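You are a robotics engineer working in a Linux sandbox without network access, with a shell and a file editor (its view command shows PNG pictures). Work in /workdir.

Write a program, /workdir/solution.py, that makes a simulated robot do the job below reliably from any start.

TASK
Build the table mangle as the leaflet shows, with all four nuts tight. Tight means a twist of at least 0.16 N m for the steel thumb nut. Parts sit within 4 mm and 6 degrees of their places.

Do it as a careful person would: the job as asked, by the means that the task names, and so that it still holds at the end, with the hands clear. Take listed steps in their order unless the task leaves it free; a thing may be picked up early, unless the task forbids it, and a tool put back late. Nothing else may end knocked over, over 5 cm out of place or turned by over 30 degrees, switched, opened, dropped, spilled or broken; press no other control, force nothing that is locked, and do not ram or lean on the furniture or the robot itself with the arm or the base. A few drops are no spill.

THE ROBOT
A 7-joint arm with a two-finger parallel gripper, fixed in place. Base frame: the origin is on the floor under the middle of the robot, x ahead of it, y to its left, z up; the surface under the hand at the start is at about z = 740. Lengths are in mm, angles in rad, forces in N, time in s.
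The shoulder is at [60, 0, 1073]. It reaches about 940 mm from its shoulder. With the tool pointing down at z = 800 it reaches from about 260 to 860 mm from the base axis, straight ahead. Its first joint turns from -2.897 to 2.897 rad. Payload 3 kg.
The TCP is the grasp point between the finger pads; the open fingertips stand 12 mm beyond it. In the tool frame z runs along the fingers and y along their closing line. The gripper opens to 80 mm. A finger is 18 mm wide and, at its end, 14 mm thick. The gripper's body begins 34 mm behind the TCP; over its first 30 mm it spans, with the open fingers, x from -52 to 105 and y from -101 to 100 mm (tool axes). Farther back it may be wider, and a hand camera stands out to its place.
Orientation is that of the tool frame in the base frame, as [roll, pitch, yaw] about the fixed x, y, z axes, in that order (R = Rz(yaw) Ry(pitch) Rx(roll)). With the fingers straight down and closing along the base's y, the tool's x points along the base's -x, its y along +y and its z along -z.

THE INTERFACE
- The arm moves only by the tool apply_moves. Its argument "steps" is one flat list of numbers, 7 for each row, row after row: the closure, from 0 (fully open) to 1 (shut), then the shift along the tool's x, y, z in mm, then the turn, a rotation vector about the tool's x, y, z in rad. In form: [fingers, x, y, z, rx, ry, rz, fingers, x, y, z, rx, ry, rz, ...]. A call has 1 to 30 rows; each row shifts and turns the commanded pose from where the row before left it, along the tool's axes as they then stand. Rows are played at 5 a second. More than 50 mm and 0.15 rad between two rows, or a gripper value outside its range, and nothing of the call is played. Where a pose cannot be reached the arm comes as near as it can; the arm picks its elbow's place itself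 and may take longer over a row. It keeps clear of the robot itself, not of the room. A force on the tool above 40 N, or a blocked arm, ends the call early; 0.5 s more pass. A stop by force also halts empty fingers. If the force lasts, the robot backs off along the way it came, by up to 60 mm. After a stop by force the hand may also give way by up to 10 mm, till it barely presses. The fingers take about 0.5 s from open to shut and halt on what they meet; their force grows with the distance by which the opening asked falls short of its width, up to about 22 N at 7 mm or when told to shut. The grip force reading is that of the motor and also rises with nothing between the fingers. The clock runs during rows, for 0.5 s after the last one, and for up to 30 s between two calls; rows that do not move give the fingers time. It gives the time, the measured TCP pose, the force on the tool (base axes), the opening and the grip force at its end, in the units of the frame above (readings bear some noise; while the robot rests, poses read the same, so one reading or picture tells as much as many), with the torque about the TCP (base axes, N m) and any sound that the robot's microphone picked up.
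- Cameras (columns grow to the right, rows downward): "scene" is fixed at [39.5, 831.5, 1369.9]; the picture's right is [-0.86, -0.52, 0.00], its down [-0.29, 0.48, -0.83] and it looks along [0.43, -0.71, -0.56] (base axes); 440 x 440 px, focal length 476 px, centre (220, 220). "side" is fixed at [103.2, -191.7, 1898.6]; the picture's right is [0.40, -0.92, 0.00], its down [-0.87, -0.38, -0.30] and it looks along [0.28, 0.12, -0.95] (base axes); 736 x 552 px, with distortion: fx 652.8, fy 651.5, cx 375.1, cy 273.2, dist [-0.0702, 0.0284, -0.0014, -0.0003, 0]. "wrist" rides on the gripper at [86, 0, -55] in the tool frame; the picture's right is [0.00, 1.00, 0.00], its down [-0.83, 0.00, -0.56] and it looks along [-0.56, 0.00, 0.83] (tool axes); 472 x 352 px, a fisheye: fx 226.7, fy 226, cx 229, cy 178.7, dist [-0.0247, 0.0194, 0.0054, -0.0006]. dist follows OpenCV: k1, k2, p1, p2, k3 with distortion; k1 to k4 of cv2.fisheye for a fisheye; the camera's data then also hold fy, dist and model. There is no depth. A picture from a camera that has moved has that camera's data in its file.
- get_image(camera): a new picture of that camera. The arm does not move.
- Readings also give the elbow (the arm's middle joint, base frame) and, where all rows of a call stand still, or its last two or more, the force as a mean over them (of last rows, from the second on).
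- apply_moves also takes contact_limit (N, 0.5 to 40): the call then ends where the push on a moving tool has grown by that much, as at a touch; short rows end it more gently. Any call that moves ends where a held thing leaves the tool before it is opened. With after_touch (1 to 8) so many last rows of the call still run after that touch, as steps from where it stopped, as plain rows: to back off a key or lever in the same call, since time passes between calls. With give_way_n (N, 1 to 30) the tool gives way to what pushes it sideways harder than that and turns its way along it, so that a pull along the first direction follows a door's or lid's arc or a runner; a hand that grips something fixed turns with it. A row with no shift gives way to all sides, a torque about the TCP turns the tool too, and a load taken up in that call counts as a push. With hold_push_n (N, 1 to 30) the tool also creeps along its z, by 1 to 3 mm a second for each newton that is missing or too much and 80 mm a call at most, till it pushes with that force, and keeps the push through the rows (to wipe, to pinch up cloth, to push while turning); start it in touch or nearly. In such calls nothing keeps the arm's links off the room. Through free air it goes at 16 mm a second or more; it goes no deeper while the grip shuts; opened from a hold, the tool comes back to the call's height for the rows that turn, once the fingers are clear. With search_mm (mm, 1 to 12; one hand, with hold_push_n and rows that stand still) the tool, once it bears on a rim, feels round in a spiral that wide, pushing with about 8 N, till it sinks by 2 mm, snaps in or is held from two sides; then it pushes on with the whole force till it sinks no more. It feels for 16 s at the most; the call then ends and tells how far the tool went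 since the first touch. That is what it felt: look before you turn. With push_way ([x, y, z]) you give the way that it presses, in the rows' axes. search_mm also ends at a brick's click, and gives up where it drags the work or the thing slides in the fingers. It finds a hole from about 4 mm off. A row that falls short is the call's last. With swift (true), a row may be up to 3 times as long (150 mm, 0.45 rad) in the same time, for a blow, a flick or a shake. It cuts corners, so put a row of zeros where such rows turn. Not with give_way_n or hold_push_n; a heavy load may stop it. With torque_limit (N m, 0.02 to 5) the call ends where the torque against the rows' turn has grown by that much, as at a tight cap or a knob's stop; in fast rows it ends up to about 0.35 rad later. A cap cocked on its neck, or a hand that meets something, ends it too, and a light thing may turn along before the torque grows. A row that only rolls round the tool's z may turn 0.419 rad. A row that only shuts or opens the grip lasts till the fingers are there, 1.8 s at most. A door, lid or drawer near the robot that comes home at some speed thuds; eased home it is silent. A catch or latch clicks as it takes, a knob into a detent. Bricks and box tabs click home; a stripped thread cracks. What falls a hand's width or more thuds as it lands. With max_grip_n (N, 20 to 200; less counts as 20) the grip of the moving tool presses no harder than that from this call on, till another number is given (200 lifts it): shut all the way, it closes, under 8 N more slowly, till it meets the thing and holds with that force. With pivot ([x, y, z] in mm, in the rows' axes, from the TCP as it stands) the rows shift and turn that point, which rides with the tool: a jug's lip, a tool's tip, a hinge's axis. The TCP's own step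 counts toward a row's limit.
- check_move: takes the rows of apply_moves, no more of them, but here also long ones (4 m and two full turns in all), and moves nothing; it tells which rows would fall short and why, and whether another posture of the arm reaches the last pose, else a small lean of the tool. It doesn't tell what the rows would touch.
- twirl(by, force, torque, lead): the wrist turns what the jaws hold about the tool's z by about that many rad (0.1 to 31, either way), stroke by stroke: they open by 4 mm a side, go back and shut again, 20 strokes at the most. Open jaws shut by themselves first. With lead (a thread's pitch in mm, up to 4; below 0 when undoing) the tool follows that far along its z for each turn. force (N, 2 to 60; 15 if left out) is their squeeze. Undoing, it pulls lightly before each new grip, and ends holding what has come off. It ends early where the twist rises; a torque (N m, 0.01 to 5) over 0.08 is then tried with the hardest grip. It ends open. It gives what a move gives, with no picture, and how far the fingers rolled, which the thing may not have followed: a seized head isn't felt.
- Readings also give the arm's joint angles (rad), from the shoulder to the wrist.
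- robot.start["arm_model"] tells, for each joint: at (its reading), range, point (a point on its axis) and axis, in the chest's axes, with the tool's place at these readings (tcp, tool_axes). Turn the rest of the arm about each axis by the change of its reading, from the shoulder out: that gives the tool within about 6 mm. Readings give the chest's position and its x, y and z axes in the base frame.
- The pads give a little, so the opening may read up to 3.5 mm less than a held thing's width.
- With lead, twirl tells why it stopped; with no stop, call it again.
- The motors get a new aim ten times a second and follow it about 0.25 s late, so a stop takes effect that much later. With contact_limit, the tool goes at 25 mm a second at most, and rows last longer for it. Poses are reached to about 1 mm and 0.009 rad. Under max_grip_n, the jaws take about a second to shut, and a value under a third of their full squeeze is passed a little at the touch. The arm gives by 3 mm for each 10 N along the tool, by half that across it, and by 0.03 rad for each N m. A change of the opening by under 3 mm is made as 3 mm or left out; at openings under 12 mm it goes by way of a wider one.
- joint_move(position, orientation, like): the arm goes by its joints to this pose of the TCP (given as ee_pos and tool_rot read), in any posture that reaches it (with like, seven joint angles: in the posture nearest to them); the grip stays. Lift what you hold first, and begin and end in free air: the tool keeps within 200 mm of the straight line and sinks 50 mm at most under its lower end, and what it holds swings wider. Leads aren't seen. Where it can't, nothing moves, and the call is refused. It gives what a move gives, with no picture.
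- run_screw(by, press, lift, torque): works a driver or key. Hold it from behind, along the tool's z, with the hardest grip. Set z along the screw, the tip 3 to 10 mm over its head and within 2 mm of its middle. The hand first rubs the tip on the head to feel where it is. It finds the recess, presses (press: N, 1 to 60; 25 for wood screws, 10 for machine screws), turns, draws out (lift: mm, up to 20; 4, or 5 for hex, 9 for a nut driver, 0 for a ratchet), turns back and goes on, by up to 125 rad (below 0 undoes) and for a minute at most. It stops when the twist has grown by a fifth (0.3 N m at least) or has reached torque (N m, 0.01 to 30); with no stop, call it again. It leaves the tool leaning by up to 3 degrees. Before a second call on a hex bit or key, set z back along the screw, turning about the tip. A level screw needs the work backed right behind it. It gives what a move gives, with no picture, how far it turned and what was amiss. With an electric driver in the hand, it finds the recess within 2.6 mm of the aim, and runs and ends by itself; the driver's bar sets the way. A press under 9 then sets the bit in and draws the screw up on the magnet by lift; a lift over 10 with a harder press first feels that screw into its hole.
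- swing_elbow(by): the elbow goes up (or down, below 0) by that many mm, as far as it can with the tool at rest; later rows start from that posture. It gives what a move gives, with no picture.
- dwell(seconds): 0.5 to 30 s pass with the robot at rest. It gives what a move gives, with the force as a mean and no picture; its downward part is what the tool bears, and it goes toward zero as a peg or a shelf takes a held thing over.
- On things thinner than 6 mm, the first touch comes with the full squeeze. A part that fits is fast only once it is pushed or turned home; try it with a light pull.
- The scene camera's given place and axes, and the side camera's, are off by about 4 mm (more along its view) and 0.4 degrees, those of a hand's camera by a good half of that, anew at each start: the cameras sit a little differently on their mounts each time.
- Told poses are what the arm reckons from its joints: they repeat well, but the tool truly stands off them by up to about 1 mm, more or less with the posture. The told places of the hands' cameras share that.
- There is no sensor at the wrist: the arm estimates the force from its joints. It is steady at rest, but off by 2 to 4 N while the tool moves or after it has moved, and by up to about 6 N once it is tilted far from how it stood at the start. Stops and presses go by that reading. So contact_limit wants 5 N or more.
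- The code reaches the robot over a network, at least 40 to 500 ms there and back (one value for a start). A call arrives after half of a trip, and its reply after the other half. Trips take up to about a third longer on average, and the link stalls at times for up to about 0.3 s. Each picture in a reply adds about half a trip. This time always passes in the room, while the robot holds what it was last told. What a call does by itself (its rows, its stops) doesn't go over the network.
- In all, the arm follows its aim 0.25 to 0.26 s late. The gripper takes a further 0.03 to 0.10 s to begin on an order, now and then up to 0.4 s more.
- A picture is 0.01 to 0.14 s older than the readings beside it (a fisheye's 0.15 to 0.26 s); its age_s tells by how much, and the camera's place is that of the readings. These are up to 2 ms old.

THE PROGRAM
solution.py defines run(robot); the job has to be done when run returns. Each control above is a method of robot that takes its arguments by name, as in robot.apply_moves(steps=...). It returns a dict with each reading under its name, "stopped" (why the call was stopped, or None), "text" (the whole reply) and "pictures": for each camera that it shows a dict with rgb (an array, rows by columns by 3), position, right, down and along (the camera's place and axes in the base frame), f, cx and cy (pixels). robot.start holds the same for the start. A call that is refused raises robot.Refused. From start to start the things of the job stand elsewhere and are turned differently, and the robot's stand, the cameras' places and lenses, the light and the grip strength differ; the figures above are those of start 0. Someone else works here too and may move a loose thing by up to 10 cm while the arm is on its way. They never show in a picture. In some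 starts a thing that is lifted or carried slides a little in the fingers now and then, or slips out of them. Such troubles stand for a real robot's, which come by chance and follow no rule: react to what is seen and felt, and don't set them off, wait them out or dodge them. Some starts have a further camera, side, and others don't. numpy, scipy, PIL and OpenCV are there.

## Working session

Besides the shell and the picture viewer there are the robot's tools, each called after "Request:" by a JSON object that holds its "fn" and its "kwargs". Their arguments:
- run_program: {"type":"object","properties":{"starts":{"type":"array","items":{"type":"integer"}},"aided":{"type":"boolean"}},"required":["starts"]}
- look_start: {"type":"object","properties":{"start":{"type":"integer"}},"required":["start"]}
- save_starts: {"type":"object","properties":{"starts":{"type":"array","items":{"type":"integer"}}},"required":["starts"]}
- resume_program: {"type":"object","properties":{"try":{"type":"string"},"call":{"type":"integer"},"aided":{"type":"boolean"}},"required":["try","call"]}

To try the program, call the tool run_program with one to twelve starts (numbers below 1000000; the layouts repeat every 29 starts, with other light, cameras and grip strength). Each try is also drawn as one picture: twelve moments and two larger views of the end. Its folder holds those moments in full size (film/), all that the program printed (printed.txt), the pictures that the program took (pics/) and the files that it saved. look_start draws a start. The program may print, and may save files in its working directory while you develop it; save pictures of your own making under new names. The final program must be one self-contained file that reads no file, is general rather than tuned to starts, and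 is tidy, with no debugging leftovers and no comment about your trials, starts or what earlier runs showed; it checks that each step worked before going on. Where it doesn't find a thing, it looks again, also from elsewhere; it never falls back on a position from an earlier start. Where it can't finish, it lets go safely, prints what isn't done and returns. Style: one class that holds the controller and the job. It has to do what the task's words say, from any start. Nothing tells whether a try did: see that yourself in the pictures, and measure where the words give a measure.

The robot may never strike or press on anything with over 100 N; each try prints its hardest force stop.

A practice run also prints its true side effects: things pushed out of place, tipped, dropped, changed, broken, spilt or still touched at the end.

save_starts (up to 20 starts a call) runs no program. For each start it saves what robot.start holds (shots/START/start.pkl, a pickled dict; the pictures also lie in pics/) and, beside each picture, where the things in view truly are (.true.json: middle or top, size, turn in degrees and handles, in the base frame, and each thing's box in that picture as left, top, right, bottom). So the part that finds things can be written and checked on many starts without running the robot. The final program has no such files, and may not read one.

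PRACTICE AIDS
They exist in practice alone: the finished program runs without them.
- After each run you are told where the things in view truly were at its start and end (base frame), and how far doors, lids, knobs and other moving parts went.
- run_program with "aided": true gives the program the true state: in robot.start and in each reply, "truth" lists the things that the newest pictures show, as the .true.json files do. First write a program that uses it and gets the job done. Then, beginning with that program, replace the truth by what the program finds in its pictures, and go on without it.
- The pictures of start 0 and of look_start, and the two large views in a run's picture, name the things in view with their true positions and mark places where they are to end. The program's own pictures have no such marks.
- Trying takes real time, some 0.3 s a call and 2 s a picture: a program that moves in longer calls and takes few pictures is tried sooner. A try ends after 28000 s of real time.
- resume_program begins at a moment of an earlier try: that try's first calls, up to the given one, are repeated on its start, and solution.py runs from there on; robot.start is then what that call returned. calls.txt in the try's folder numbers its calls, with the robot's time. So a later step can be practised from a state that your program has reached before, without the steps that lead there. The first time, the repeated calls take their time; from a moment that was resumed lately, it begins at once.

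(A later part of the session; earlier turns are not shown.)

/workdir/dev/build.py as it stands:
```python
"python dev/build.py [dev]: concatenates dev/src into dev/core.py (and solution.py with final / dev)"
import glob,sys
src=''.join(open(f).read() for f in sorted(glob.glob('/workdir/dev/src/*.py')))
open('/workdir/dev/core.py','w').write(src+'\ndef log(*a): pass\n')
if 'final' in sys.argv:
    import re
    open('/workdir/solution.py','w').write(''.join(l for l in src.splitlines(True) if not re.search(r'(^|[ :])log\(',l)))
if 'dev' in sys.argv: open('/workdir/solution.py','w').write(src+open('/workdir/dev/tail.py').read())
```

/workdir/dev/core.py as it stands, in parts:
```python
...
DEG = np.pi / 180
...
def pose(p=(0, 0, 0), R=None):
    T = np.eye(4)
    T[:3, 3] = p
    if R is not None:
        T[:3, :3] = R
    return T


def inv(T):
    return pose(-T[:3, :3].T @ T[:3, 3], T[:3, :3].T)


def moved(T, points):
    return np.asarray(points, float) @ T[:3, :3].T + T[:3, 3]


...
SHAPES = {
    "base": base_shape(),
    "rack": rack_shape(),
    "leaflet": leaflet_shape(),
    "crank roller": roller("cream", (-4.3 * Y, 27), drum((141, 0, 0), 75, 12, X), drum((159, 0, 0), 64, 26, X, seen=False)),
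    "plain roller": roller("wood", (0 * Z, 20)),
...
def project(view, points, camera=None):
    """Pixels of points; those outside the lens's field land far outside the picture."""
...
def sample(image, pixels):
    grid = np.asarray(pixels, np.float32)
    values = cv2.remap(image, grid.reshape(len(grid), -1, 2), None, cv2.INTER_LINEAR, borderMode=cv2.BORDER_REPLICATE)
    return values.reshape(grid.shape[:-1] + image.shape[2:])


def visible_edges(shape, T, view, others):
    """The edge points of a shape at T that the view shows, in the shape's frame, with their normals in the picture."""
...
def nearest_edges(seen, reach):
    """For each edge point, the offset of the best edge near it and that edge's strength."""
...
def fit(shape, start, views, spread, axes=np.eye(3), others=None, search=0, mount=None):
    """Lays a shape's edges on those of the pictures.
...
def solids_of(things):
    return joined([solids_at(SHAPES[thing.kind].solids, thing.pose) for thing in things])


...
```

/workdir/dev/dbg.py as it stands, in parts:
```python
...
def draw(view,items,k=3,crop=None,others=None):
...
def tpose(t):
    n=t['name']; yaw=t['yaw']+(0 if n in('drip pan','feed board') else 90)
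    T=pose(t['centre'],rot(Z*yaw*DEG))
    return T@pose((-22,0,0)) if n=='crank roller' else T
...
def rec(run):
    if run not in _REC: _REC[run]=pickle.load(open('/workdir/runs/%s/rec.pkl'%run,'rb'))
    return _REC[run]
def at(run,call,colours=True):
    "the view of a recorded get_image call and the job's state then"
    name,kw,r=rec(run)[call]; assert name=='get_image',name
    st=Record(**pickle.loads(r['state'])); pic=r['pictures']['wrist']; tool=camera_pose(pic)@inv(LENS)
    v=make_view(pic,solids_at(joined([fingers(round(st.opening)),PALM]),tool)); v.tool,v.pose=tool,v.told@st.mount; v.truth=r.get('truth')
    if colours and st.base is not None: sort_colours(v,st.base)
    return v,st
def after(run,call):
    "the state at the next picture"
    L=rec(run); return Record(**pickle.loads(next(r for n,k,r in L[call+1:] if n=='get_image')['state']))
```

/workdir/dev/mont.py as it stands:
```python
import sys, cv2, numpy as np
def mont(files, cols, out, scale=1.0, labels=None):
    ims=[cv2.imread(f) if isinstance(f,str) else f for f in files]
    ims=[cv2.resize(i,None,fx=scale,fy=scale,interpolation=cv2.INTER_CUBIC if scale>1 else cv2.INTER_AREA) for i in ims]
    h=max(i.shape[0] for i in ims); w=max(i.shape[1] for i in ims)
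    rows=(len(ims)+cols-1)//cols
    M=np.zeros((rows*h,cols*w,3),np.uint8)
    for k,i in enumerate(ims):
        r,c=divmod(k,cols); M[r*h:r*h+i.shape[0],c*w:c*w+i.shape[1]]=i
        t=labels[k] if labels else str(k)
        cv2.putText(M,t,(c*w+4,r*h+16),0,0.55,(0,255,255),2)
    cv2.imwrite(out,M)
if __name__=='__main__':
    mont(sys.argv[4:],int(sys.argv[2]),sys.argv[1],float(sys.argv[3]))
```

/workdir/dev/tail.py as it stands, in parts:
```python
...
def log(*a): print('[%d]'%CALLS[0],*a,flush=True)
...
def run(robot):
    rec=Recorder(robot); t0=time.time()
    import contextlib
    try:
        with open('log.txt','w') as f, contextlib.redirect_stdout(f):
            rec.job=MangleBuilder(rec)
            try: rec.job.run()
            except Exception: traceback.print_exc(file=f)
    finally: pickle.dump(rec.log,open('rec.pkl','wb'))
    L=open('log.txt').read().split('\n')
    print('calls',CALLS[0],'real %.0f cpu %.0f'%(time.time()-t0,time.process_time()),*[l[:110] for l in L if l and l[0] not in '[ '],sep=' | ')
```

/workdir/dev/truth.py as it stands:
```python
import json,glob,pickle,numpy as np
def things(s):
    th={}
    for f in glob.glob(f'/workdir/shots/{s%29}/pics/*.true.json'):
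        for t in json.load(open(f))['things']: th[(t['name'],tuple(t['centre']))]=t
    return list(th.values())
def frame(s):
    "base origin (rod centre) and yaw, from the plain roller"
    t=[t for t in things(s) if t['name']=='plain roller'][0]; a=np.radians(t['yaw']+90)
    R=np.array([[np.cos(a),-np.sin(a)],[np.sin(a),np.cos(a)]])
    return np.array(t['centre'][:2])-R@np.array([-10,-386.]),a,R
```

```bash
cd /workdir; sed -i "s/\*\[l\[:110\] for l in L if l and l\[0\] not in '\[ '\]/*[l[:110] for l in L if l.startswith(('Gave','Not b','Nuts','Trace','Done')) or 'Error' in l]/" dev/tail.py; cat > dev/lg.sh <<'E'
#!/bin/bash
# lg.sh run from to [all]: log lines between two call numbers
awk -v a=${2:-0} -v b=${3:-99999} '{n=substr($1,2)+0} ($1~/^\[/&&n>=a&&n<=b)||$1~/^(Gave|Not|Trace|File|[A-Za-z]*Error)/' runs/$1/log.txt | { if [ -z "$4" ]; then grep -v "play [0-9]* {[^}]*} None [^h]*$"; else cat; fi; } | sed -e "s/stopped in row/row/; s/the force on the tool changed by as much as was asked; the commanded pose now lies on the row's line, as far along as the tool got/TOUCH/; s/; the commanded pose is now the measured one//; s/(the readings are from after the stop)//; s/{'contact_limit': \([0-9]*\)}/L\1/; s/  */ /g; s/\[ /[/g" | cut -c1-170
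E
dev/lg.sh 019_start27 60 420 | grep -v found
```

```text
[102] STEP 0 black bearing clock 160.7
[102] TAKE black bearing [126.1 26.9 12.7] w 24.0 38 lean 0 cost 0.1
[106] hover 1.17 0.83 [-0.2 0.3 -0.4]
[114] hold 0.74 n99 [-0.4 0.2 -0. ] [0. -0.8 0. ]
[114] hold 0.73 n99 [-0.4 0.2 0. ] [0. -1. 0.]
[114] base 0.70 n233 [0.4 0.2 -0. ]
[116] let go at 22.9309852472619
[124] seat 0.69 0.69 0.33 0.36 0.37 0.23 0.20 0.21 0.27 0.22 0.23 0.22 0.25 0.23 0.25 0.31 0.30 0.24 0.20 0.28 0.28 0.28 n117 [0.5 -0.6 0.9] 0.0 deg match (array([0.7]), 
[124] STEP 1 black bearing clock 209.4
[124] TAKE black bearing [106.1 97.4 12.7] w 24.0 38 lean 0 cost 2.7
[128] hover 0.92 0.84 [-0.5 -0.1 0.2]
[136] hold 0.80 n99 [-0.6 0.1 0.9] [-0. -0.6 0. ]
[136] hold 0.81 n100 [-0.7 0.1 1. ] [-0. -0.8 0. ]
[136] base 0.71 n214 [-0.4 -0.3 0. ]
[138] let go at 21.879757930183814
[140] play 10 L12 row 5: TOUCH [543.7 -109.4 841.2] [0.3 0.6 20.2] 23.7 [3.4, -0.6, -0.5]
[146] seat 0.69 0.68 0.30 0.42 0.43 0.43 0.16 0.16 0.23 0.17 0.18 0.21 0.19 0.18 0.20 0.27 0.24 0.21 0.16 0.15 0.17 0.23 n110 [0.7 -0.2 -1. ] 1.4 deg match (array([0.8]),
[146] STEP 2 drip pan clock 258.1
[146] TAKE drip pan [-131.6 107.8 9. ] w 60.0 67 lean 0 cost 6.4
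[150] hover 0.87 0.71 [-0.8 -0.1 -0.4]
[158] hold 0.52 n63 [-0.1 0.4 -0.3] [-0. 0. 0.1]
[158] hold 0.53 n64 [0.7 -0. -1.4] [-0. 0. -0.]
[158] base 0.72 n83 [-0.4 -0.2 -0. ]
[163] hold 0.58 n63 [0.1 0.2 -0.3] [-0. -0.2 0. ]
[163] hold 0.64 n63 [0.2 -0.1 -1. ] [0.1 0.2 -0.2]
[163] base 0.52 n65 [-0.3 0.1 -0.1]
[167] play 20 L10 row 19: TOUCH [545. -36.2 770.1] [0.6 -0.4 4.9] 59.8 [-0.3, -1.1, -1.2]
[167] laid at [0.6 -0.4 4.9]
[169] hold 0.66 n63 [-0. 0.1 0. ] [0. 0. -0.1]
[169] hold 0.66 n63 [-0. 0.1 0.2] [0. 0.1 -0.1]
[169] base 0.54 n68 [-0.2 0.2 -0.1]
[171] play 20 L10 row 18: TOUCH [544.6 -35.6 770.1] [0.1 0.2 4.9] 59.8 [-0.1, -0.6, 0.0]
[171] laid at [0.1 0.2 4.9]
[173] hold 0.67 n62 [0. 0.1 0. ] [0. 0. -0.1]
[173] hold 0.67 n62 [0. 0.1 0.2] [0. 0.1 -0.1]
[173] base 0.52 n69 [-0.2 0.3 -0.1]
[176] play 20 L10 row 19: TOUCH [544.5 -35.5 770.2] [-0.1 0.2 4.9] 59.8 [0.2, 0.2, 1.5]
[176] laid at [-0.1 0.2 4.9]
[177] setback in install
[177] SETBACK the drip pan does not sink into its seat
[180] LAY drip pan [110. -40. 9.3] [0. 0. 1.]
[185] TAKE drip pan [110. -40. 8.9] w 60.0 74 lean 0 cost 3.0
[189] hover 0.80 0.64 [-0.2 0.9 0.8]
[197] hold 0.56 n80 [0.3 -0.1 -0. ] [0. 0. -0.1]
[197] hold 0.55 n79 [-0.2 0.2 0.5] [0. -0.3 -0. ]
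[197] base 0.58 n56 [-0.2 -0.1 -0. ]
[202] hold 0.68 n79 [0.2 0.3 -0.1] [-0. 0.1 0. ]
[202] hold 0.68 n82 [2.4 0.3 -0.1] [0. -0. 0.]
[202] base 0.54 n58 [-0.4 -0.1 -0.1]
[205] laid at [0.5 0.6 0.8]
[211] seat 0.66 0.63 0.57 0.57 0.15 n77 [-0.6 0.8 -0.4] 0.6 deg match (array([0.1]), array([1.]))
[211] STEP 3 crank roller clock 399.0
[211] TAKE crank roller [-10.1 -276.3 45.1] w 40.0 54 lean 0 cost 0.1
[215] hover 1.13 0.84 [-2. 0.5 0.8]
[224] hold 0.64 n67 [-0.3 0. 0. ] [-0. 0.3 0. ]
[224] hold 0.67 n69 [0.1 -0.1 -1.7] [0. -1.1 0.1]
[224] base 0.58 n35 [0.2 -0.2 -0. ]
[228] hold 0.58 n67 [-0. -0. -0.] [-0. 0. -0.]
[228] hold 0.71 n69 [0.4 -0.1 -2. ] [0. -1.5 0. ]
[228] base 0.62 n51 [0. 0.2 -0.1]
[230] play 20 L10 row 19: TOUCH [544. 12.5 797.8] [-0.4 -0.3 4.1] 39.0 [-1.4, -1.2, -2.6]
[230] laid at [-0.4 -0.3 4.1]
[236] seat 0.70 0.66 0.21 0.20 0.21 n235 [-1.2 1. 2. ] 1.3 deg match (array([0.7]), array([0.4]))
[236] STEP 4 cream bearing clock 448.7
[236] TAKE cream bearing [-5.1 292.9 21. ] w 24.0 38 lean 0 cost 0.2
[240] hover 1.10 0.87 [-0.4 0.4 0.1]
[248] hold 0.79 n104 [0.1 -0. 0.1] [0. 0.5 -0. ]
[248] hold 0.79 n104 [0.1 -0. 0.1] [0. 0.6 0. ]
[248] base 0.67 n170 [0.4 0. -0. ]
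[251] let go at 0.0
[259] seat 0.83 0.84 0.49 0.36 0.34 0.26 0.25 0.32 0.26 0.23 0.29 0.19 0.22 0.23 0.26 0.26 0.32 0.32 n143 [-0.2 -0.8 1.6] 0.1 deg match (array([0.6]), array([0.6]))
[259] STEP 5 cream bearing clock 492.8
[259] TAKE cream bearing [76.7 234.7 20.8] w 24.0 38 lean 0 cost 0.5
[263] hover 1.05 0.80 [-0.6 -0. 0.3]
[273] hold 0.77 n104 [-0.1 0. 0.2] [-0. 0.4 0.1]
[273] hold 0.78 n104 [-0.2 0. 0.3] [-0. 0.7 0.1]
[273] base 0.66 n145 [0.4 -0.2 0. ]
[276] let go at 18.0
[277] play 30 L12 row 7: TOUCH [545.4 -110.2 913.7] [0.3 -0.3 61.9] 23.7 [-1.1, 1.1, 0.5]
[278] feel clock: 538.3
[285] seat 0.84 0.84 0.43 0.32 0.28 0.26 0.35 0.44 0.45 0.23 0.26 0.19 0.17 0.19 0.20 0.17 0.24 0.16 n149 [-0.8 -0.7 1.5] 0.2 deg match (array([0.3]), array([0.3]))
[285] STEP 6 plain roller clock 547.8
[285] TAKE plain roller [-9. -385.9 45.1] w 40.0 54 lean 0 cost 0.1
[289] hover 0.93 0.69 [-0.1 -0.1 0.4]
[298] hold 0.44 n68 [0.1 0.3 -0.3] [-0. 0.1 0. ]
[298] hold 0.78 n64 [2.6 0.1 -3. ] [0. -2. 0.2]
[298] base 0.67 n30 [-0. 0.3 0. ]
[303] hold 0.77 n64 [0. 0. -0.2] [0. -0. 0.]
[303] hold 0.77 n64 [-0. 0. -0.4] [0. -0.2 0. ]
[303] base 0.55 n31 [0.1 0.4 -0. ]
[307] play 20 L10 row 19: TOUCH [544.9 -8.7 838.5] [0.2 -0.3 5. ] 39.0 [-0.5, 0.1, -1.9]
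[307] laid at [0.2 -0.3 5. ]
[313] seat 0.74 0.75 0.19 0.25 0.23 n187 [0. 0.9 2.4] 0.5 deg match (array([0.7]), array([0.4]))
[313] STEP 7 pressure pad clock 599.5
[313] TAKE pressure pad [-78.3 541.7 7.2] w 24.0 38 lean 0 cost 0.4
[317] hover 1.20 0.89 [-0.4 0.3 -0. ]
[326] hold 0.79 n70 [-0.4 0.1 -0.1] [0. 0. -0.]
[326] hold 0.78 n70 [-0.7 0.1 0.1] [-0. -0. -0.]
[326] base 0.66 n117 [0.4 0.3 0. ]
[330] let go at 13.0
[337] seat 0.81 0.76 0.43 0.40 0.15 0.20 0.19 0.27 0.37 0.29 0.22 n75 [0.5 0.4 -0. ] 0.3 deg match (array([0.8]), array([0.6]))
[337] STEP 8 pressure pad clock 645.3
[337] TAKE pressure pad [112.8 441. 7.3] w 24.0 38 lean 0 cost 0.5
[341] hover 1.17 0.86 [-0.9 0.2 -0.1]
[351] hold 0.82 n70 [0.2 -0.1 0.3] [0. 0.2 -0. ]
[351] hold 0.82 n70 [0.2 -0.1 0.3] [0. 0.2 -0. ]
[351] base 0.75 n111 [0.1 0. 0. ]
[353] let go at 12.0
[360] seat 0.87 0.77 0.48 0.47 0.36 0.30 0.20 0.28 0.26 0.22 0.11 n80 [-0.1 -1. -0.2] 1.2 deg match (array([0.7]), array([0.4]))
[360] STEP 9 red buffer clock 689.5
[360] TAKE red buffer [-183.3 331. 8.7] w 19.6 34 lean 0 cost 0.0
[364] hover 1.04 0.81 [-0.2 1. 0.1]
[372] hold 0.59 n35 [-0.1 -0. -0.2] [-0. -0. -0.]
[372] hold 0.74 n35 [-3.8 -0.1 2. ] [-0. -1.9 -0. ]
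[372] base 0.73 n138 [0.1 0.5 0. ]
[375] play 10 L8 row 8: TOUCH [515. 111. 922.] [0. 0.2 4.5] 16.6 [1.5, -1.5, 1.8]
[377] hold 0.74 n35 [-0.1 -0. 0.1] [-0. -0.3 -0. ]
[377] hold 0.82 n36 [-1.5 -0. 1. ] [0. -1. 0.]
[377] base 0.72 n135 [-0.2 0. 0.1]
[380] play 10 L8 row 7: TOUCH [513.8 110.4 922. ] [0.4 -0.1 3.4] 16.6 [-1.0, 0.1, 0.4]
[382] hold 0.83 n36 [-0. 0. -0.] [0. -0.1 0. ]
[382] hold 0.84 n36 [-0.4 0. 0.2] [0. -0.3 0. ]
[382] base 0.72 n134 [0.2 0.4 0. ]
[384] play 11 L8 row 10: TOUCH [514.9 111.4 922.1] [0.3 -0.3 3.5] 16.6 [0.5, 0.8, -0.2]
[386] hold 0.83 n35 [-0. -0. 0.] [0. -0.1 0. ]
[386] hold 0.83 n36 [-0.2 -0. 0.2] [0. -0.2 0. ]
[386] base 0.69 n132 [0. 0.1 -0. ]
[390] play 10 L8 row 9: TOUCH [512.8 112.1 921.7] [0.1 0.7 3.1] 16.6 [-0.3, -0.5, 1.0]
[392] hold 0.85 n35 [-0. -0. 0.] [0. -0. 0.]
[392] hold 0.85 n35 [-0.2 -0. 0.1] [0. -0.1 0. ]
[392] base 0.71 n134 [-0.2 0.6 -0. ]
[394] play 10 L8 row 8: TOUCH [512.5 110.6 922.1] [-0. 0.4 3.5] 16.6 [0.0, -1.6, 0.6]
[396] hold 0.85 n34 [-0.1 -0. 0. ] [0. -0. 0.]
[396] hold 0.87 n34 [-0.4 -0. 0.3] [0. -0. 0.]
[396] base 0.70 n133 [0.2 0.2 0. ]
[399] play 10 L8 row 10: TOUCH [514.9 109.6 922.2] [0.3 -0.3 3.5] 16.6 [-1.3, -0.6, 0.7]
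[400] setback in install
[400] SETBACK the red buffer does not go on its rods
[403] LAY red buffer [-110. 100. 8.7] [0. 0. 1.]
[407] TAKE red buffer [-181. 223. 8.8] w 19.6 34 lean 0 cost 0.0
[410] hover 0.98 0.78 [-0.6 0.5 0. ]
[419] hold 0.63 n33 [-0.2 0. -0.4] [0. 0. 0.]
[419] hold 0.80 n34 [-4.6 -0.1 2.2] [-0. -2.4 -0. ]
[419] base 0.69 n135 [0.2 0.3 0. ]
Gave up: the red buffer does not go on its rods.
Not built in: red buffer, red buffer, red buffer, red buffer, brass bridge, brass bridge, thumb nut, thumb nut, thumb nut, thumb nut, feed board
```

```bash
cd /workdir; cat > dev/t20.py <<'E'
from dbg import *
# in-hand estimates vs truth (truth is rounded to 1 mm)
import sys
kinds=sys.argv[2:] 
for run in sorted(glob.glob('runs/%s*'%sys.argv[1])):
    run=run[5:]; L=rec(run)
    for i,(n,k,r) in enumerate(L):
        if n=='get_image' and 'state' in r:
            st=Record(**pickle.loads(r['state']))
            if st.held and any(k in st.held.kind for k in kinds):
                v,st=at(run,i,False); ts=[t for t in r['truth'] if t['name']==st.held.kind]
                if not ts: continue
                t=min(ts,key=lambda t:np.linalg.norm(np.array(t['centre'])-v.tool[:3,3])); T=tpose(t)
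                try: nx=after(run,i)
                except StopIteration: continue
                est=nx.held.pose if nx.held else None
                P=inv(v.tool)@T
                print(run,i,st.held.kind,'truth',P[:3,3],'before',st.held.pose[:3,3],'after',None if est is None else est[:3,3],'pitch %.1f'%(st.held.pose[2,0]/DEG),'w',st.opening)
E
python dev/t20.py 019_start27 buffer | head -20; python - <<'E'
import sys; sys.path.insert(0,'/workdir/dev')
from dbg import *
ims=[]
for c in (371,376,391):
    for d in (0,1,-1):
        if rec('019_start27')[c+d][0]=='get_image': break
    v,st=at('019_start27',c+d); nx=after('019_start27',c+d)
    print([t for t in v.truth if 'buffer' in t['name']][:1])
    a=draw(v,[],k=5)[500:1300,750:1550]; b=draw(v,[(SHAPES['red buffer'],v.tool@nx.held.pose)],k=5)[500:1300,750:1550]
    ims.append(np.vstack([a,b]))
cv2.imwrite('/tmp/a.png',cv2.resize(np.hstack(ims),None,fx=.6,fy=.6))
E
```

```text
019_start27 372 red buffer truth [ 0.85 -1.1   7.81] before [0.12 0.   7.48] after [-3.68 -0.05  9.51] pitch -0.2 w 16.6
019_start27 377 red buffer truth [ 0.59 -0.64  7.26] before [-3.68 -0.05  9.51] after [-5.2  -0.1  10.46] pitch -1.1 w 16.6
019_start27 382 red buffer truth [ 0.22 -0.6   7.4 ] before [-5.2  -0.1  10.46] after [-5.25 -0.08 10.46] pitch -1.7 w 16.6
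019_start27 386 red buffer truth [ 0.02 -0.44  8.02] before [-5.25 -0.08 10.46] after [-5.26 -0.09 10.47] pitch -1.7 w 16.6
019_start27 392 red buffer truth [ 0.39 -0.7   7.9 ] before [-5.26 -0.09 10.47] after [-5.28 -0.11 10.48] pitch -1.7 w 16.6
019_start27 396 red buffer truth [ 0.32 -0.69  7.51] before [-5.28 -0.11 10.48] after None pitch -1.7 w 16.6
019_start27 419 red buffer truth [ 0.22 -0.78  7.25] before [-0.16  0.    7.6 ] after [-4.78 -0.05  9.83] pitch -0.1 w 16.6
019_start27 425 red buffer truth [ 0.98 -0.54  7.84] before [-4.78 -0.05  9.83] after [-6.01 -0.1  10.6 ] pitch 2.2 w 16.6
019_start27 429 red buffer truth [ 0.58 -1.2   7.31] before [-6.01 -0.1  10.6 ] after [-6.05 -0.1  10.62] pitch 2.8 w 16.6
019_start27 433 red buffer truth [-0.02 -0.39  7.7 ] before [-6.05 -0.1  10.62] after [-6.05 -0.11 10.62] pitch 2.9 w 16.6
019_start27 437 red buffer truth [ 0.69 -0.4   7.55] before [-6.05 -0.11 10.62] after [-6.07 -0.1  10.63] pitch 3.0 w 16.6
019_start27 442 red buffer truth [ 0.01 -0.81  7.05] before [-6.07 -0.1  10.63] after None pitch 3.0 w 16.6
019_start27 464 red buffer truth [ 0.5  -0.7   6.67] before [-0.06  0.    7.29] after [-4.27 -0.12  9.08] pitch -0.3 w 16.4
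019_start27 469 red buffer truth [ 0.13 -0.96  7.19] before [-4.27 -0.12  9.08] after [-4.46 -0.12  9.13] pitch -2.1 w 16.4
019_start27 473 red buffer truth [ 0.83 -0.86  7.34] before [-4.46 -0.12  9.13] after [-5.56 -0.14  9.87] pitch -2.2 w 16.4
019_start27 479 red buffer truth [ 0.2  -1.03  6.89] before [-5.56 -0.14  9.87] after [-5.59 -0.15  9.86] pitch -2.6 w 16.4
019_start27 484 red buffer truth [ 0.72 -0.36  6.41] before [-5.59 -0.15  9.86] after [-5.62 -0.14  9.89] pitch -2.6 w 16.4
019_start27 489 red buffer truth [ 0.28 -0.33  6.79] before [-5.62 -0.14  9.89] after None pitch -2.6 w 16.4
019_start27 512 red buffer truth [ 0.35 -0.7   6.32] before [-0.4   0.    6.86] after [-5.39 -0.08  9.36] pitch 0.0 w 15.6
019_start27 516 red buffer truth [ 0.37 -0.4   6.03] before [-5.39 -0.08  9.36] after [-5.44 -0.04  9.42] pitch -1.4 w 15.6
[{'name': 'red buffer', 'centre': [515.0, 422.0, 749.0], 'size': [20.0, 20.0, 18.0], 'yaw': 126.0, 'tilt': 0, 'foot_top_z': [740.0, 758.0]}]
[{'name': 'red buffer', 'centre': [515.0, 422.0, 749.0], 'size': [20.0, 20.0, 18.0], 'yaw': 126.0, 'tilt': 0, 'foot_top_z': [740.0, 758.0]}]
[{'name': 'red buffer', 'centre': [515.0, 422.0, 749.0], 'size': [20.0, 20.0, 18.0], 'yaw': 126.0, 'tilt': 0, 'foot_top_z': [740.0, 758.0]}]
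```

View /tmp/a.png

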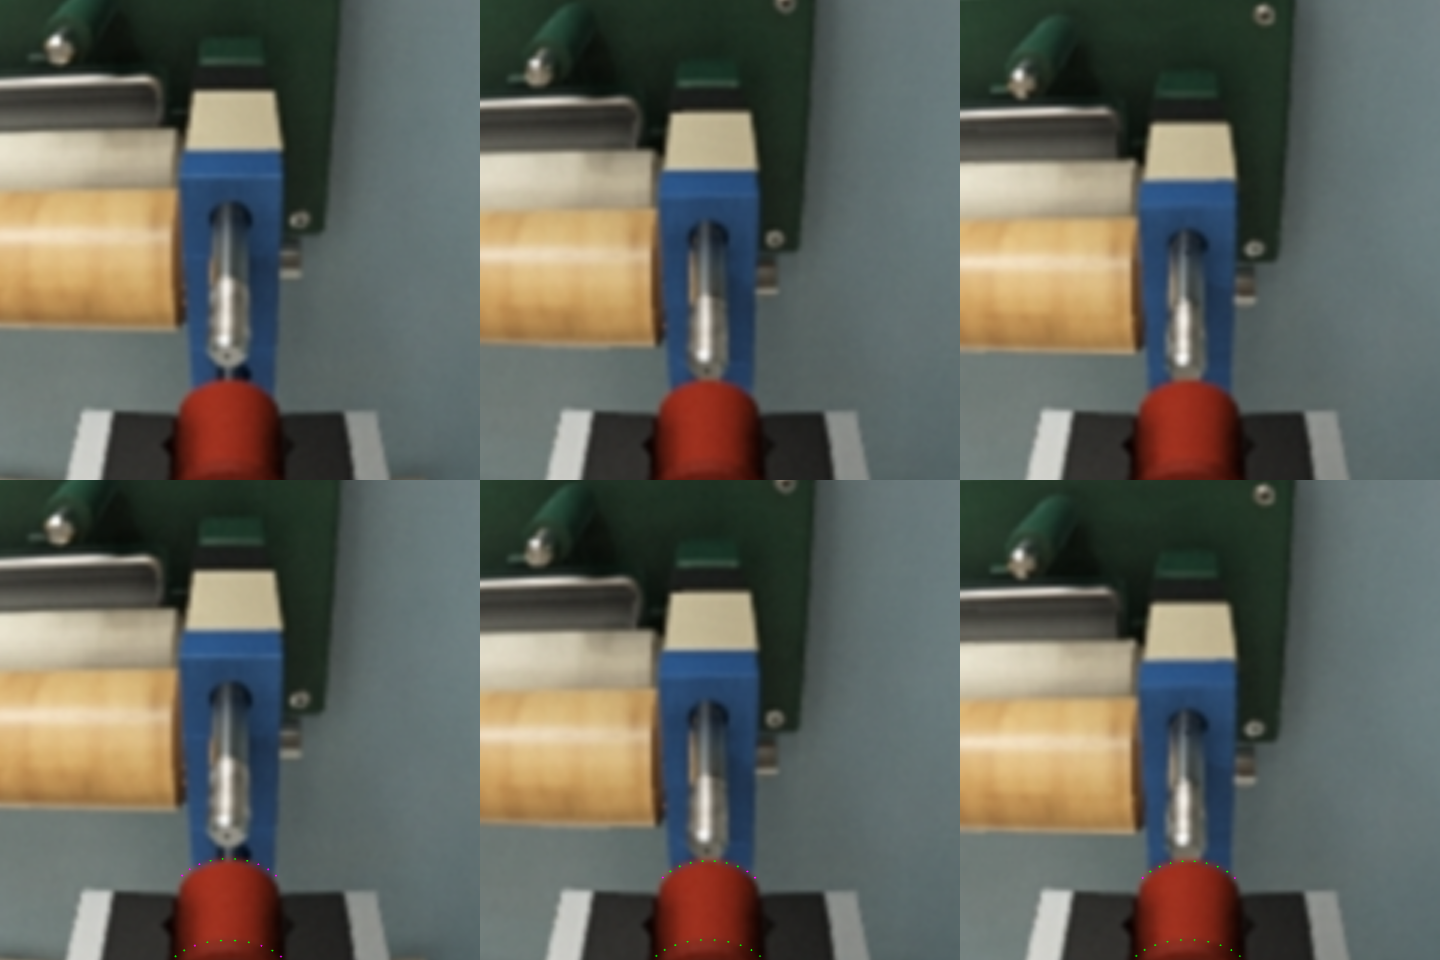

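```bash
cd /workdir; python dev/t20.py 019 roller | head -30; python - <<'E'
import sys; sys.path.insert(0,'/workdir/dev')
from dbg import *
ims=[]
for c in (224,298):
    v,st=at('019_start27',c); nx=after('019_start27',c); S=SHAPES[st.held.kind]
    a=draw(v,[(S,v.tool@st.held.pose)],k=3)[:,300:1100]; b=draw(v,[(S,v.tool@nx.held.pose)],k=3)[:,300:1100]
    ims.append(np.hstack([a,b]))
cv2.imwrite('/tmp/a.png',ims[1]); cv2.imwrite('/tmp/b.png',ims[0])
E
```

```text
019_start0 179 crank roller truth [-14.05  -0.6    0.17] before [-12.47   0.    -2.12] after [-12.15  -0.    -2.01] pitch -0.1 w 39.0
019_start0 183 crank roller truth [-14.93  -0.69   0.2 ] before [-12.15  -0.    -2.01] after None pitch 0.1 w 39.0
019_start0 204 crank roller truth [-12.04  -0.07   5.01] before [-11.63  -0.    -1.8 ] after [-11.86  -0.15   0.91] pitch -0.1 w 39.0
019_start0 210 crank roller truth [-11.54  -0.28   3.52] before [-11.86  -0.15   0.91] after None pitch 4.2 w 39.0
019_start0 233 crank roller truth [-13.45  -0.45   1.19] before [-12.19  -0.    -2.3 ] after [-12.45   0.14  -2.19] pitch 0.4 w 39.0
019_start0 237 crank roller truth [-13.45  -0.14   1.08] before [-12.45   0.14  -2.19] after None pitch 1.4 w 39.0
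019_start0 261 crank roller truth [-13.97  -0.07   2.29] before [-12.38   0.    -2.11] after [-12.88   0.18  -1.79] pitch 0.2 w 39.0
019_start0 265 crank roller truth [-14.13  -0.11   1.78] before [-12.88   0.18  -1.79] after None pitch 1.0 w 39.0
019_start0 290 crank roller truth [-13.89  -0.53   0.82] before [-12.33  -0.    -2.46] after [-12.89   0.19  -2.28] pitch -0.0 w 39.0
019_start0 295 crank roller truth [-13.94  -0.56   0.76] before [-12.89   0.19  -2.28] after None pitch 0.7 w 39.0
019_start0 320 crank roller truth [-12.85  -0.07   2.34] before [-11.51   0.    -1.44] after [-11.87   0.25  -1.12] pitch -0.2 w 39.0
019_start0 324 crank roller truth [-12.89  -0.38   2.17] before [-11.87   0.25  -1.12] after None pitch 0.8 w 39.0
019_start0 347 crank roller truth [-13.3   -0.32   1.73] before [-12.47  -0.    -2.12] after [-12.08   0.19  -2.69] pitch -0.2 w 39.0
019_start0 351 crank roller truth [-12.9   -0.07   0.49] before [-12.08   0.19  -2.69] after None pitch 1.4 w 39.0
019_start0 372 crank roller truth [-13.31  -0.07   1.34] before [-12.32   0.    -1.76] after [-12.75   0.12  -1.49] pitch 0.1 w 39.0
019_start0 376 crank roller truth [-13.22   0.32   1.1 ] before [-12.75   0.12  -1.49] after None pitch 0.7 w 39.0
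019_start13 183 crank roller truth [-10.22  -1.35  -1.31] before [-12.28   0.    -1.66] after [-9.01  0.27 -4.25] pitch 0.1 w 39.2
019_start13 187 crank roller truth [-10.53  -1.83  -0.48] before [-9.01  0.27 -4.25] after None pitch 1.5 w 39.2
019_start13 211 crank roller truth [-13.59  -1.95   0.48] before [-12.04   0.    -1.83] after [-11.75   0.25  -2.75] pitch -0.3 w 39.2
019_start13 217 crank roller truth [-13.79  -1.39   1.47] before [-11.75   0.25  -2.75] after None pitch 1.0 w 39.2
019_start13 242 crank roller truth [-13.7   -1.01   0.96] before [-11.7    0.    -2.07] after [-11.24   0.26  -2.78] pitch 0.1 w 39.2
019_start13 247 crank roller truth [-13.63  -1.47   1.18] before [-11.24   0.26  -2.78] after None pitch 1.3 w 39.2
019_start13 270 crank roller truth [-16.54  -1.61   1.98] before [-12.45  -0.    -1.33] after [-14.81   0.3   -2.08] pitch -0.4 w 39.2
019_start13 274 crank roller truth [-17.01  -1.83   1.65] before [-14.81   0.3   -2.08] after None pitch 0.4 w 39.2
019_start13 298 crank roller truth [-13.99  -1.46   1.72] before [-12.09  -0.    -0.91] after [-12.17   0.06  -0.72] pitch -0.2 w 39.2
019_start13 302 crank roller truth [-13.71  -1.04   1.86] before [-12.17   0.06  -0.72] after None pitch -0.0 w 39.2
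019_start13 325 crank roller truth [-13.47  -1.72   0.88] before [-12.     0.    -1.98] after [-11.91   0.16  -1.73] pitch 0.1 w 39.2
019_start13 329 crank roller truth [-13.34  -1.65   1.51] before [-11.91   0.16  -1.73] after None pitch 0.7 w 39.2
019_start13 353 crank roller truth [-13.63  -1.41   0.55] before [-12.56   0.    -2.04] after [-12.26   0.24  -2.8 ] pitch 0.0 w 39.2
019_start13 357 crank roller truth [-13.71  -1.79   1.22] before [-12.26   0.24  -2.8 ] after None pitch 1.3 w 39.2
```

View /tmp/a.png

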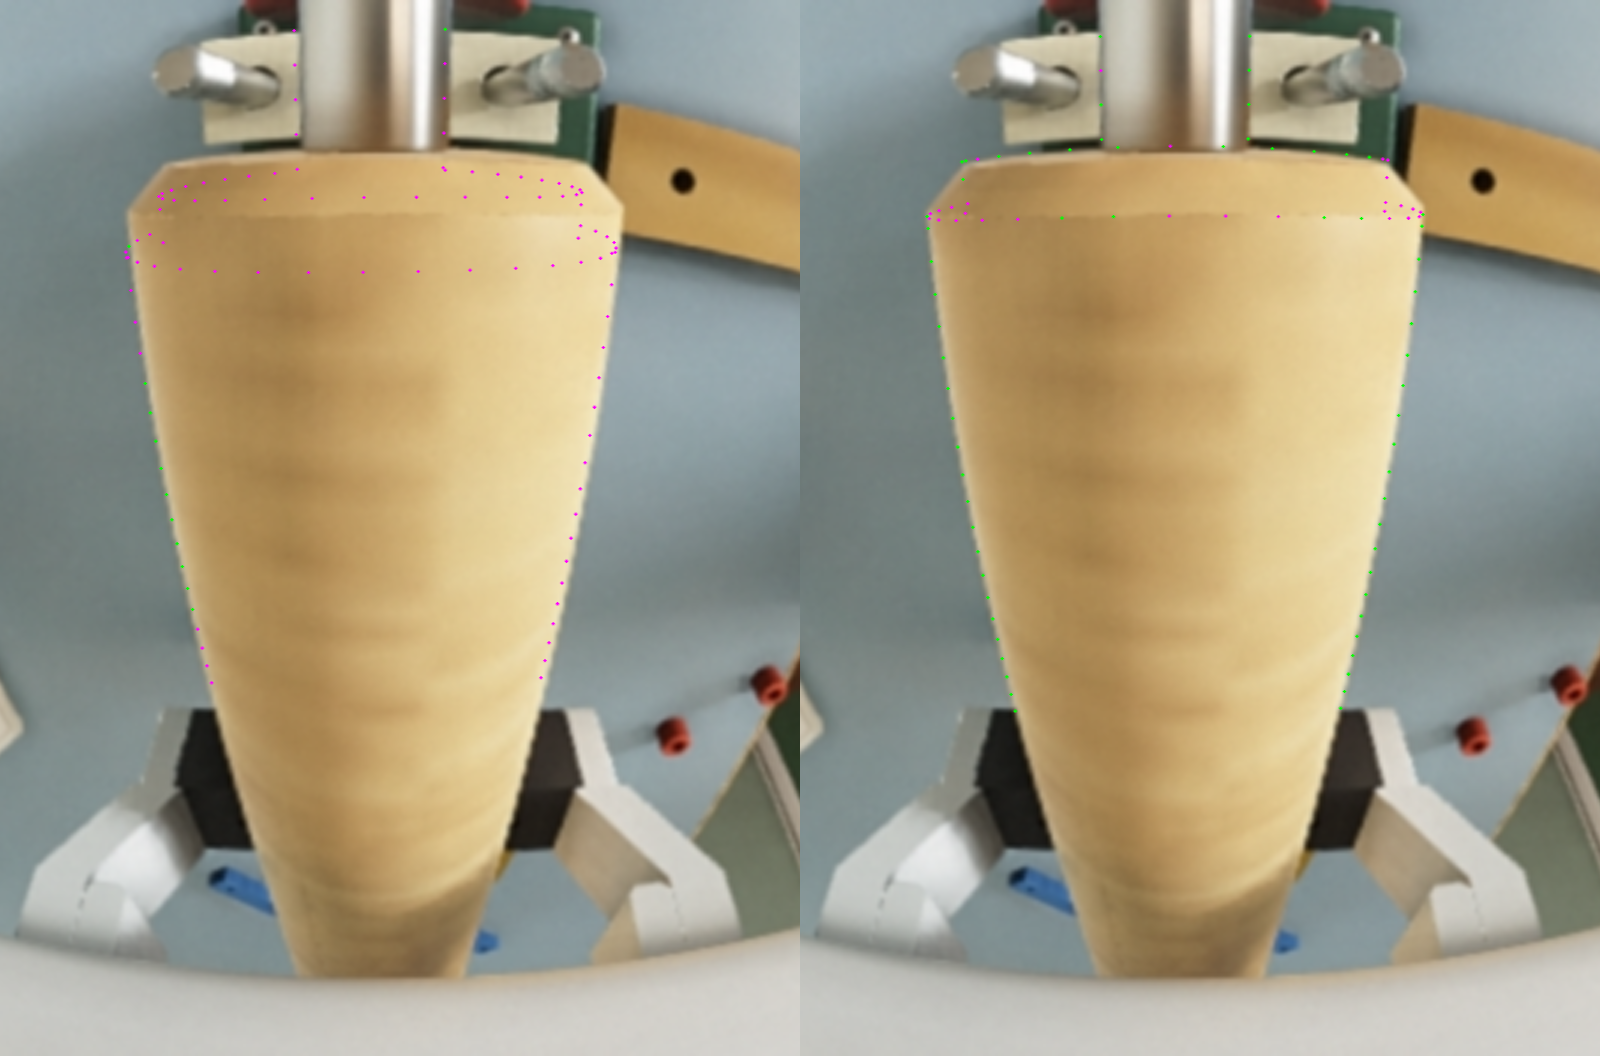

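```bash
cd /workdir; for s in 0 3 6 13 15; do echo == $s; dev/lg.sh 019_start$s 0 400 | grep -E "seat|laid|feel|SETBACK|heard|left the" | cut -c1-150 | sed -E 's/( 0\.[0-9][0-9]){5}(( 0\.[0-9][0-9])+) n/& /' | awk '{ if ($2=="seat") { s=$1" seat "$3" "$4" "$5" "$6; for(i=7;i<=NF;i++) if ($i ~ /^n[0-9]/) break; for(;i<=NF&&$i!="match";i++) s=s" "$i; print s } else print }' | head -24; done
```

```text
== 0
[99] seat 0.56 0.53 0.35 0.31
[119] feel clock: 240.7
[126] seat 0.71 0.69 0.30 0.41
[160] laid at [0.1 -0.2 1. ]
[166] seat 0.63 0.63 0.61 0.56 n77 [-0.3 -0. -0.2] 0.7 deg
[185] laid at [-0.5 0.3 4.3]
[191] seat 0.65 0.71 0.23 0.23 n242 [-3.6 -1.7 5.8] 0.2 deg
[191] SETBACK the crank roller is not on its seat
[212] laid at [0.1 -0.1 3.1]
[218] seat 0.70 0.71 0.20 0.22 n237 [-2.9 0.8 4.8] 0.9 deg
[218] SETBACK the crank roller is not on its seat
[240] laid at [0.1 0.3 4.1]
[246] seat 0.71 0.72 0.20 0.21 n237 [-2.6 1.6 5.1] 0.6 deg
[246] SETBACK the crank roller is not on its seat
[269] laid at [0.5 -0.5 4.5]
[275] seat 0.69 0.70 0.23 0.20 n237 [-2.7 1.2 5.2] 0.8 deg
[275] SETBACK the crank roller is not on its seat
[299] laid at [0.1 -0.6 4.2]
[305] seat 0.73 0.74 0.23 0.20 n238 [-2.6 0.9 4.9] 0.6 deg
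[305] SETBACK the crank roller is not on its seat
[328] laid at [-0.5 0.1 3.4]
[334] seat 0.71 0.72 0.22 0.19 n238 [-3.4 1.6 5.1] 1.2 deg
[334] SETBACK the crank roller is not on its seat
[353] laid at [-0.2 0.1 4.3]
== 3
[102] seat 0.66 0.66 0.31 0.35
[126] seat 0.70 0.69 0.51 0.37
[149] laid at [0.8 0.1 1.5]
[155] seat 0.64 0.63 0.60 0.55 n77 [0.1 -0.7 0.2] 0.1 deg
[176] laid at [0.1 0.5 4.6]
[182] seat 0.69 0.70 0.23 0.22 n235 [-0.1 1. 0.6] 1.4 deg
[207] seat 0.82 0.82 0.45 0.33
[232] seat 0.74 0.74 0.34 0.35
[253] laid at [0.3 1.9 17.5]
[257] laid at [-0.2 0.7 18. ]
[262] laid at [-0.1 -0.4 5.8]
[268] seat 0.70 0.68 0.26 0.20 n187 [-0.4 1.5 3.8] 0.3 deg
[268] SETBACK the plain roller is not on its seat
[288] laid at [0.4 -0.2 4.8]
[294] seat 0.72 0.72 0.25 0.18 n187 [-0.3 0.4 3.3] 0.3 deg
[294] SETBACK the plain roller is not on its seat
[299] SETBACK the plain roller is not where it was
[307] SETBACK the plain roller cannot be taken up
[314] SETBACK the plain roller cannot be taken up
[321] SETBACK the plain roller cannot be taken up
[328] SETBACK the plain roller cannot be taken up
[335] SETBACK the plain roller cannot be taken up
== 6
[126] seat 0.73 0.72 0.32 0.32
[144] feel clock: 268.9
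[151] seat 0.69 0.68 0.33 0.30
[173] laid at [-0. 1.2 1.4]
[179] seat 0.67 0.63 0.61 0.54 n77 [0.1 0.5 0. ] 0.3 deg
[190] play 18 {} row 4: the held thing left the tool [546.5 214.9 894.7] [170.1 -180. -43.2] 0.0 [1.5, -0.8, -1.1]
[190] SETBACK row 4: the held thing left the tool
[218] laid at [-0.4 1. 2.8]
[224] seat 0.70 0.72 0.23 0.23 n234 [-0.5 0.6 1.8] 2.4 deg
[250] seat 0.83 0.83 0.48 0.28
[267] feel clock: 484.4
[274] seat 0.81 0.81 0.38 0.33
[293] laid at [0.4 0.7 4.9]
[299] seat 0.75 0.74 0.27 0.20 n187 [-0.2 1.2 3.9] 0.5 deg
[299] SETBACK the plain roller is not on its seat
[317] laid at [-0. 0.7 4.3]
[323] seat 0.76 0.76 0.26 0.20 n187 [0.1 1.1 3.3] 0.8 deg
[323] SETBACK the plain roller is not on its seat
[335] play 6 {} row 5: the held thing left the tool [392.6 378.3 938.8] [-0.6 0.3 1.4] 0.0 [1.2, -0.2, 0.5]
[340] seat 0.77 0.77 0.29 0.22 n186 [0. 0.5 3.5] 0.3 deg
[340] SETBACK the plain roller is not on its seat
[361] laid at [-0.4 0.2 4.6]
[367] seat 0.75 0.76 0.21 0.21 n187 [-0.3 1. 3.2] 0.9 deg
[367] SETBACK the plain roller is not on its seat
== 13
[110] feel clock: 181.8
[117] seat 0.67 0.64 0.28 0.32
[137] feel clock: 238.6
[144] seat 0.62 0.61 0.28 0.35
[164] laid at [0.4 -0.2 0.9]
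[170] seat 0.65 0.62 0.60 0.55 n77 [-0.3 -0.7 -0.8] 0.5 deg
[191] laid at [-0.5 -0.2 4.4]
[197] seat 0.66 0.67 0.17 0.14 n240 [-2.6 0.5 4.8] 0.1 deg
[197] SETBACK the crank roller is not on its seat
[221] laid at [-0.2 -0.3 3.8]
[227] seat 0.65 0.66 0.18 0.16 n237 [-3.1 0.9 4.5] 0.5 deg
[227] SETBACK the crank roller is not on its seat
[251] laid at [0.1 -0.3 3.9]
[257] seat 0.67 0.67 0.17 0.14 n238 [-2.4 1.3 5. ] 0.3 deg
[257] SETBACK the crank roller is not on its seat
[277] laid at [-0.1 -0.9 4.2]
[283] seat 0.65 0.66 0.15 0.15 n238 [-2.4 0.5 4.5] 0.4 deg
[283] SETBACK the crank roller is not on its seat
[305] laid at [0.5 -0.9 4.9]
[311] seat 0.66 0.67 0.17 0.17 n239 [-2.9 0.8 4.7] 0.3 deg
[311] SETBACK the crank roller is not on its seat
[333] laid at [0.2 -0.7 3.8]
[339] seat 0.67 0.68 0.16 0.16 n238 [-2.5 0.6 4.9] 0.2 deg
[339] SETBACK the crank roller is not on its seat
== 15
[93] seat 0.75 0.72 0.39 0.41
[97] SETBACK the black bearing is not where it was
[121] seat 0.76 0.75 0.32 0.38
[142] laid at [0.2 -0.2 1.2]
[148] seat 0.69 0.63 0.58 0.58 n77 [-0.2 -0.6 0.1] 0.5 deg
[169] laid at [0.1 0.3 4.4]
[175] seat 0.70 0.74 0.24 0.22 n237 [-0.4 0.2 1.2] 1.4 deg
[194] feel clock: 376.9
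[201] seat 0.86 0.86 0.35 0.35
[226] seat 0.81 0.81 0.38 0.40
[246] laid at [-0. 0.9 3.8]
[252] seat 0.72 0.72 0.23 0.25 n188 [0.3 0.6 2.5] 0.5 deg
[273] seat 0.81 0.68 0.45 0.44
[307] feel clock: 586.7
[314] seat 0.82 0.72 0.44 0.47
[316] SETBACK no way to the red buffer
[354] SETBACK the red buffer does not go on its rods
```

```bash
cd /workdir; cat > dev/t21.py <<'E'
from dbg import *
import core
# outward residual of outline edges against distance, for parts lying at their start places
def profiles(blur):
    def edge_profiles(seen, reach):
        offsets = np.arange(-reach - 0.5, reach + 1, 0.5)
        line = seen.pixels[:, None] + offsets[:, None] * seen.normal[:, None]
        sideways = seen.normal[:, None, ::-1] * (1, -1)
        colour = sum(sample(seen.view.rgb, line + k * sideways) for k in (-1, 0, 1)) / 3
        level=cv2.blur(colour.mean(2),(blur,1))[:,1:-1]
        contrast = np.linalg.norm(colour[:, 2:] - colour[:, :-2], axis=2) / (level + 30)
        return offsets[1:-1], contrast / (contrast + 0.08)
    return edge_profiles
data=[]
for run in sorted(glob.glob('runs/019*')):
    run=run[5:]; s=int(run.split('start')[1]); L=rec(run); T0=TR.things(s)
    for i,(n,k,r) in enumerate(L):
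        if n=='get_image' and i>36:
            v,st=at(run,i,False)
            if st.held: continue
            for t in r['truth']:
                if t['name'] in SHAPES and any(u['name']==t['name'] and np.allclose(u['centre'],t['centre']) for u in T0):
                    T=tpose(t); d=np.linalg.norm(v.pose[:3,3]-T[:3,3])
                    if d<330:
                        others=solids_of(st.fixed[:1]+[Record(kind=u['name'],pose=tpose(u)) for u in r['truth'] if u is not t and u['name'] in SHAPES])
                        data.append((t['name'],v,T,d,others,s))
pickle.dump(data,open('/tmp/data.pkl','wb'))
for blur in (1,15):
  core.edge_profiles=profiles(blur); print('blur',blur)
  for kind in SHAPES:
    rows=[]
    for name,v,T,d,others,s in data:
        if name!=kind: continue
        r=fit(SHAPES[kind],T,[v],(2,2,0,0,0,.015),others=others,search=3)
        if r.score<.55 or r.count<20: continue
        e=visible_edges(SHAPES[kind],r.pose,v,others); off,stg=nearest_edges(e,2)
        P=moved(r.pose,e.points); inner=project(v,moved(r.pose,e.points*((1,.9,.9) if 'roller' in kind else .9)))
        sign=np.sign(((e.pixels-inner)*e.normal).sum(1)); w=e.outline*stg*e.weight
        if 'roller' in kind: w=w*(np.abs(e.points[:,0])<88)
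        z=fit(SHAPES[kind],r.pose,[v],(2,2,3,0,0,.015),others=others).pose[2,3]-T[2,3]
        if w.sum()>8: rows.append((np.average(np.linalg.norm(P-v.pose[:3,3],axis=1),weights=w),np.average(off*sign,weights=w),z))
    if rows:
        rows=np.array(rows); print('  %-14s'%kind,len(rows),*['%d-%d: %.2f (%.2f) z%.1f n%d |'%(a,b,rows[m,1].mean(),rows[m,1].std(),rows[m,2].mean(),m.sum()) for a,b in((0,170),(170,260),(260,400)) for m in [(rows[:,0]>a)&(rows[:,0]<=b)] if m.any()])
E
python dev/t21.py
```

```text
blur 1
  crank roller   31 0-170: 0.31 (0.11) z1.3 n6 | 170-260: -0.04 (0.13) z0.4 n5 | 260-400: 0.14 (0.10) z1.2 n20 |
  plain roller   34 0-170: 0.40 (0.05) z1.8 n4 | 170-260: 0.20 (0.15) z1.1 n15 | 260-400: 0.10 (0.06) z2.0 n15 |
  feed board     103 0-170: -0.01 (0.06) z-0.1 n4 | 170-260: -0.12 (0.08) z-0.6 n16 | 260-400: -0.14 (0.13) z-0.6 n83 |
  drip pan       25 0-170: -0.16 (0.11) z-0.8 n6 | 170-260: -0.17 (0.13) z-0.1 n3 | 260-400: -0.06 (0.18) z-0.3 n16 |
  pressure pad   39 0-170: -0.05 (0.17) z0.0 n6 | 170-260: -0.16 (0.10) z-0.5 n9 | 260-400: -0.21 (0.11) z-0.6 n24 |
  brass bridge   65 0-170: 0.01 (0.21) z0.3 n8 | 170-260: -0.21 (0.09) z-0.4 n23 | 260-400: -0.20 (0.11) z-0.4 n34 |
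  red buffer     111 0-170: -0.27 (0.12) z0.1 n27 | 170-260: -0.42 (0.14) z-0.2 n27 | 260-400: -0.35 (0.20) z-0.3 n57 |
  cream bearing  46 0-170: 0.29 (0.13) z1.3 n10 | 170-260: 0.12 (0.11) z0.7 n8 | 260-400: 0.06 (0.11) z0.6 n28 |
  black bearing  31 0-170: -0.15 (0.20) z-0.1 n11 | 170-260: -0.14 (0.16) z-0.4 n4 | 260-400: -0.33 (0.14) z-1.9 n16 |
blur 15
  crank roller   31 0-170: 0.21 (0.12) z1.1 n6 | 170-260: -0.07 (0.07) z-0.0 n5 | 260-400: 0.00 (0.10) z0.5 n20 |
  plain roller   34 0-170: 0.35 (0.05) z1.6 n4 | 170-260: 0.14 (0.14) z0.8 n15 | 260-400: 0.05 (0.04) z1.6 n15 |
  feed board     103 0-170: -0.01 (0.04) z-0.1 n4 | 170-260: -0.08 (0.08) z-0.4 n16 | 260-400: -0.18 (0.15) z-0.5 n83 |
  drip pan       25 0-170: -0.11 (0.07) z-0.8 n6 | 170-260: -0.14 (0.12) z-0.1 n3 | 260-400: -0.13 (0.15) z-0.6 n16 |
  pressure pad   39 0-170: -0.02 (0.18) z0.1 n6 | 170-260: -0.08 (0.09) z-0.2 n9 | 260-400: -0.15 (0.08) z-0.3 n24 |
  brass bridge   65 0-170: -0.04 (0.20) z-0.0 n7 | 170-260: -0.16 (0.08) z-0.3 n24 | 260-400: -0.13 (0.08) z-0.2 n34 |
  red buffer     111 0-170: -0.20 (0.12) z0.1 n27 | 170-260: -0.38 (0.13) z-0.2 n27 | 260-400: -0.25 (0.17) z-0.2 n57 |
  cream bearing  46 0-170: 0.19 (0.11) z1.0 n10 | 170-260: 0.11 (0.10) z0.7 n8 | 260-400: 0.02 (0.11) z0.4 n28 |
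  black bearing  31 0-170: 0.01 (0.18) z0.3 n11 | 170-260: -0.01 (0.09) z0.1 n4 | 260-400: -0.16 (0.12) z-1.0 n16 |
```

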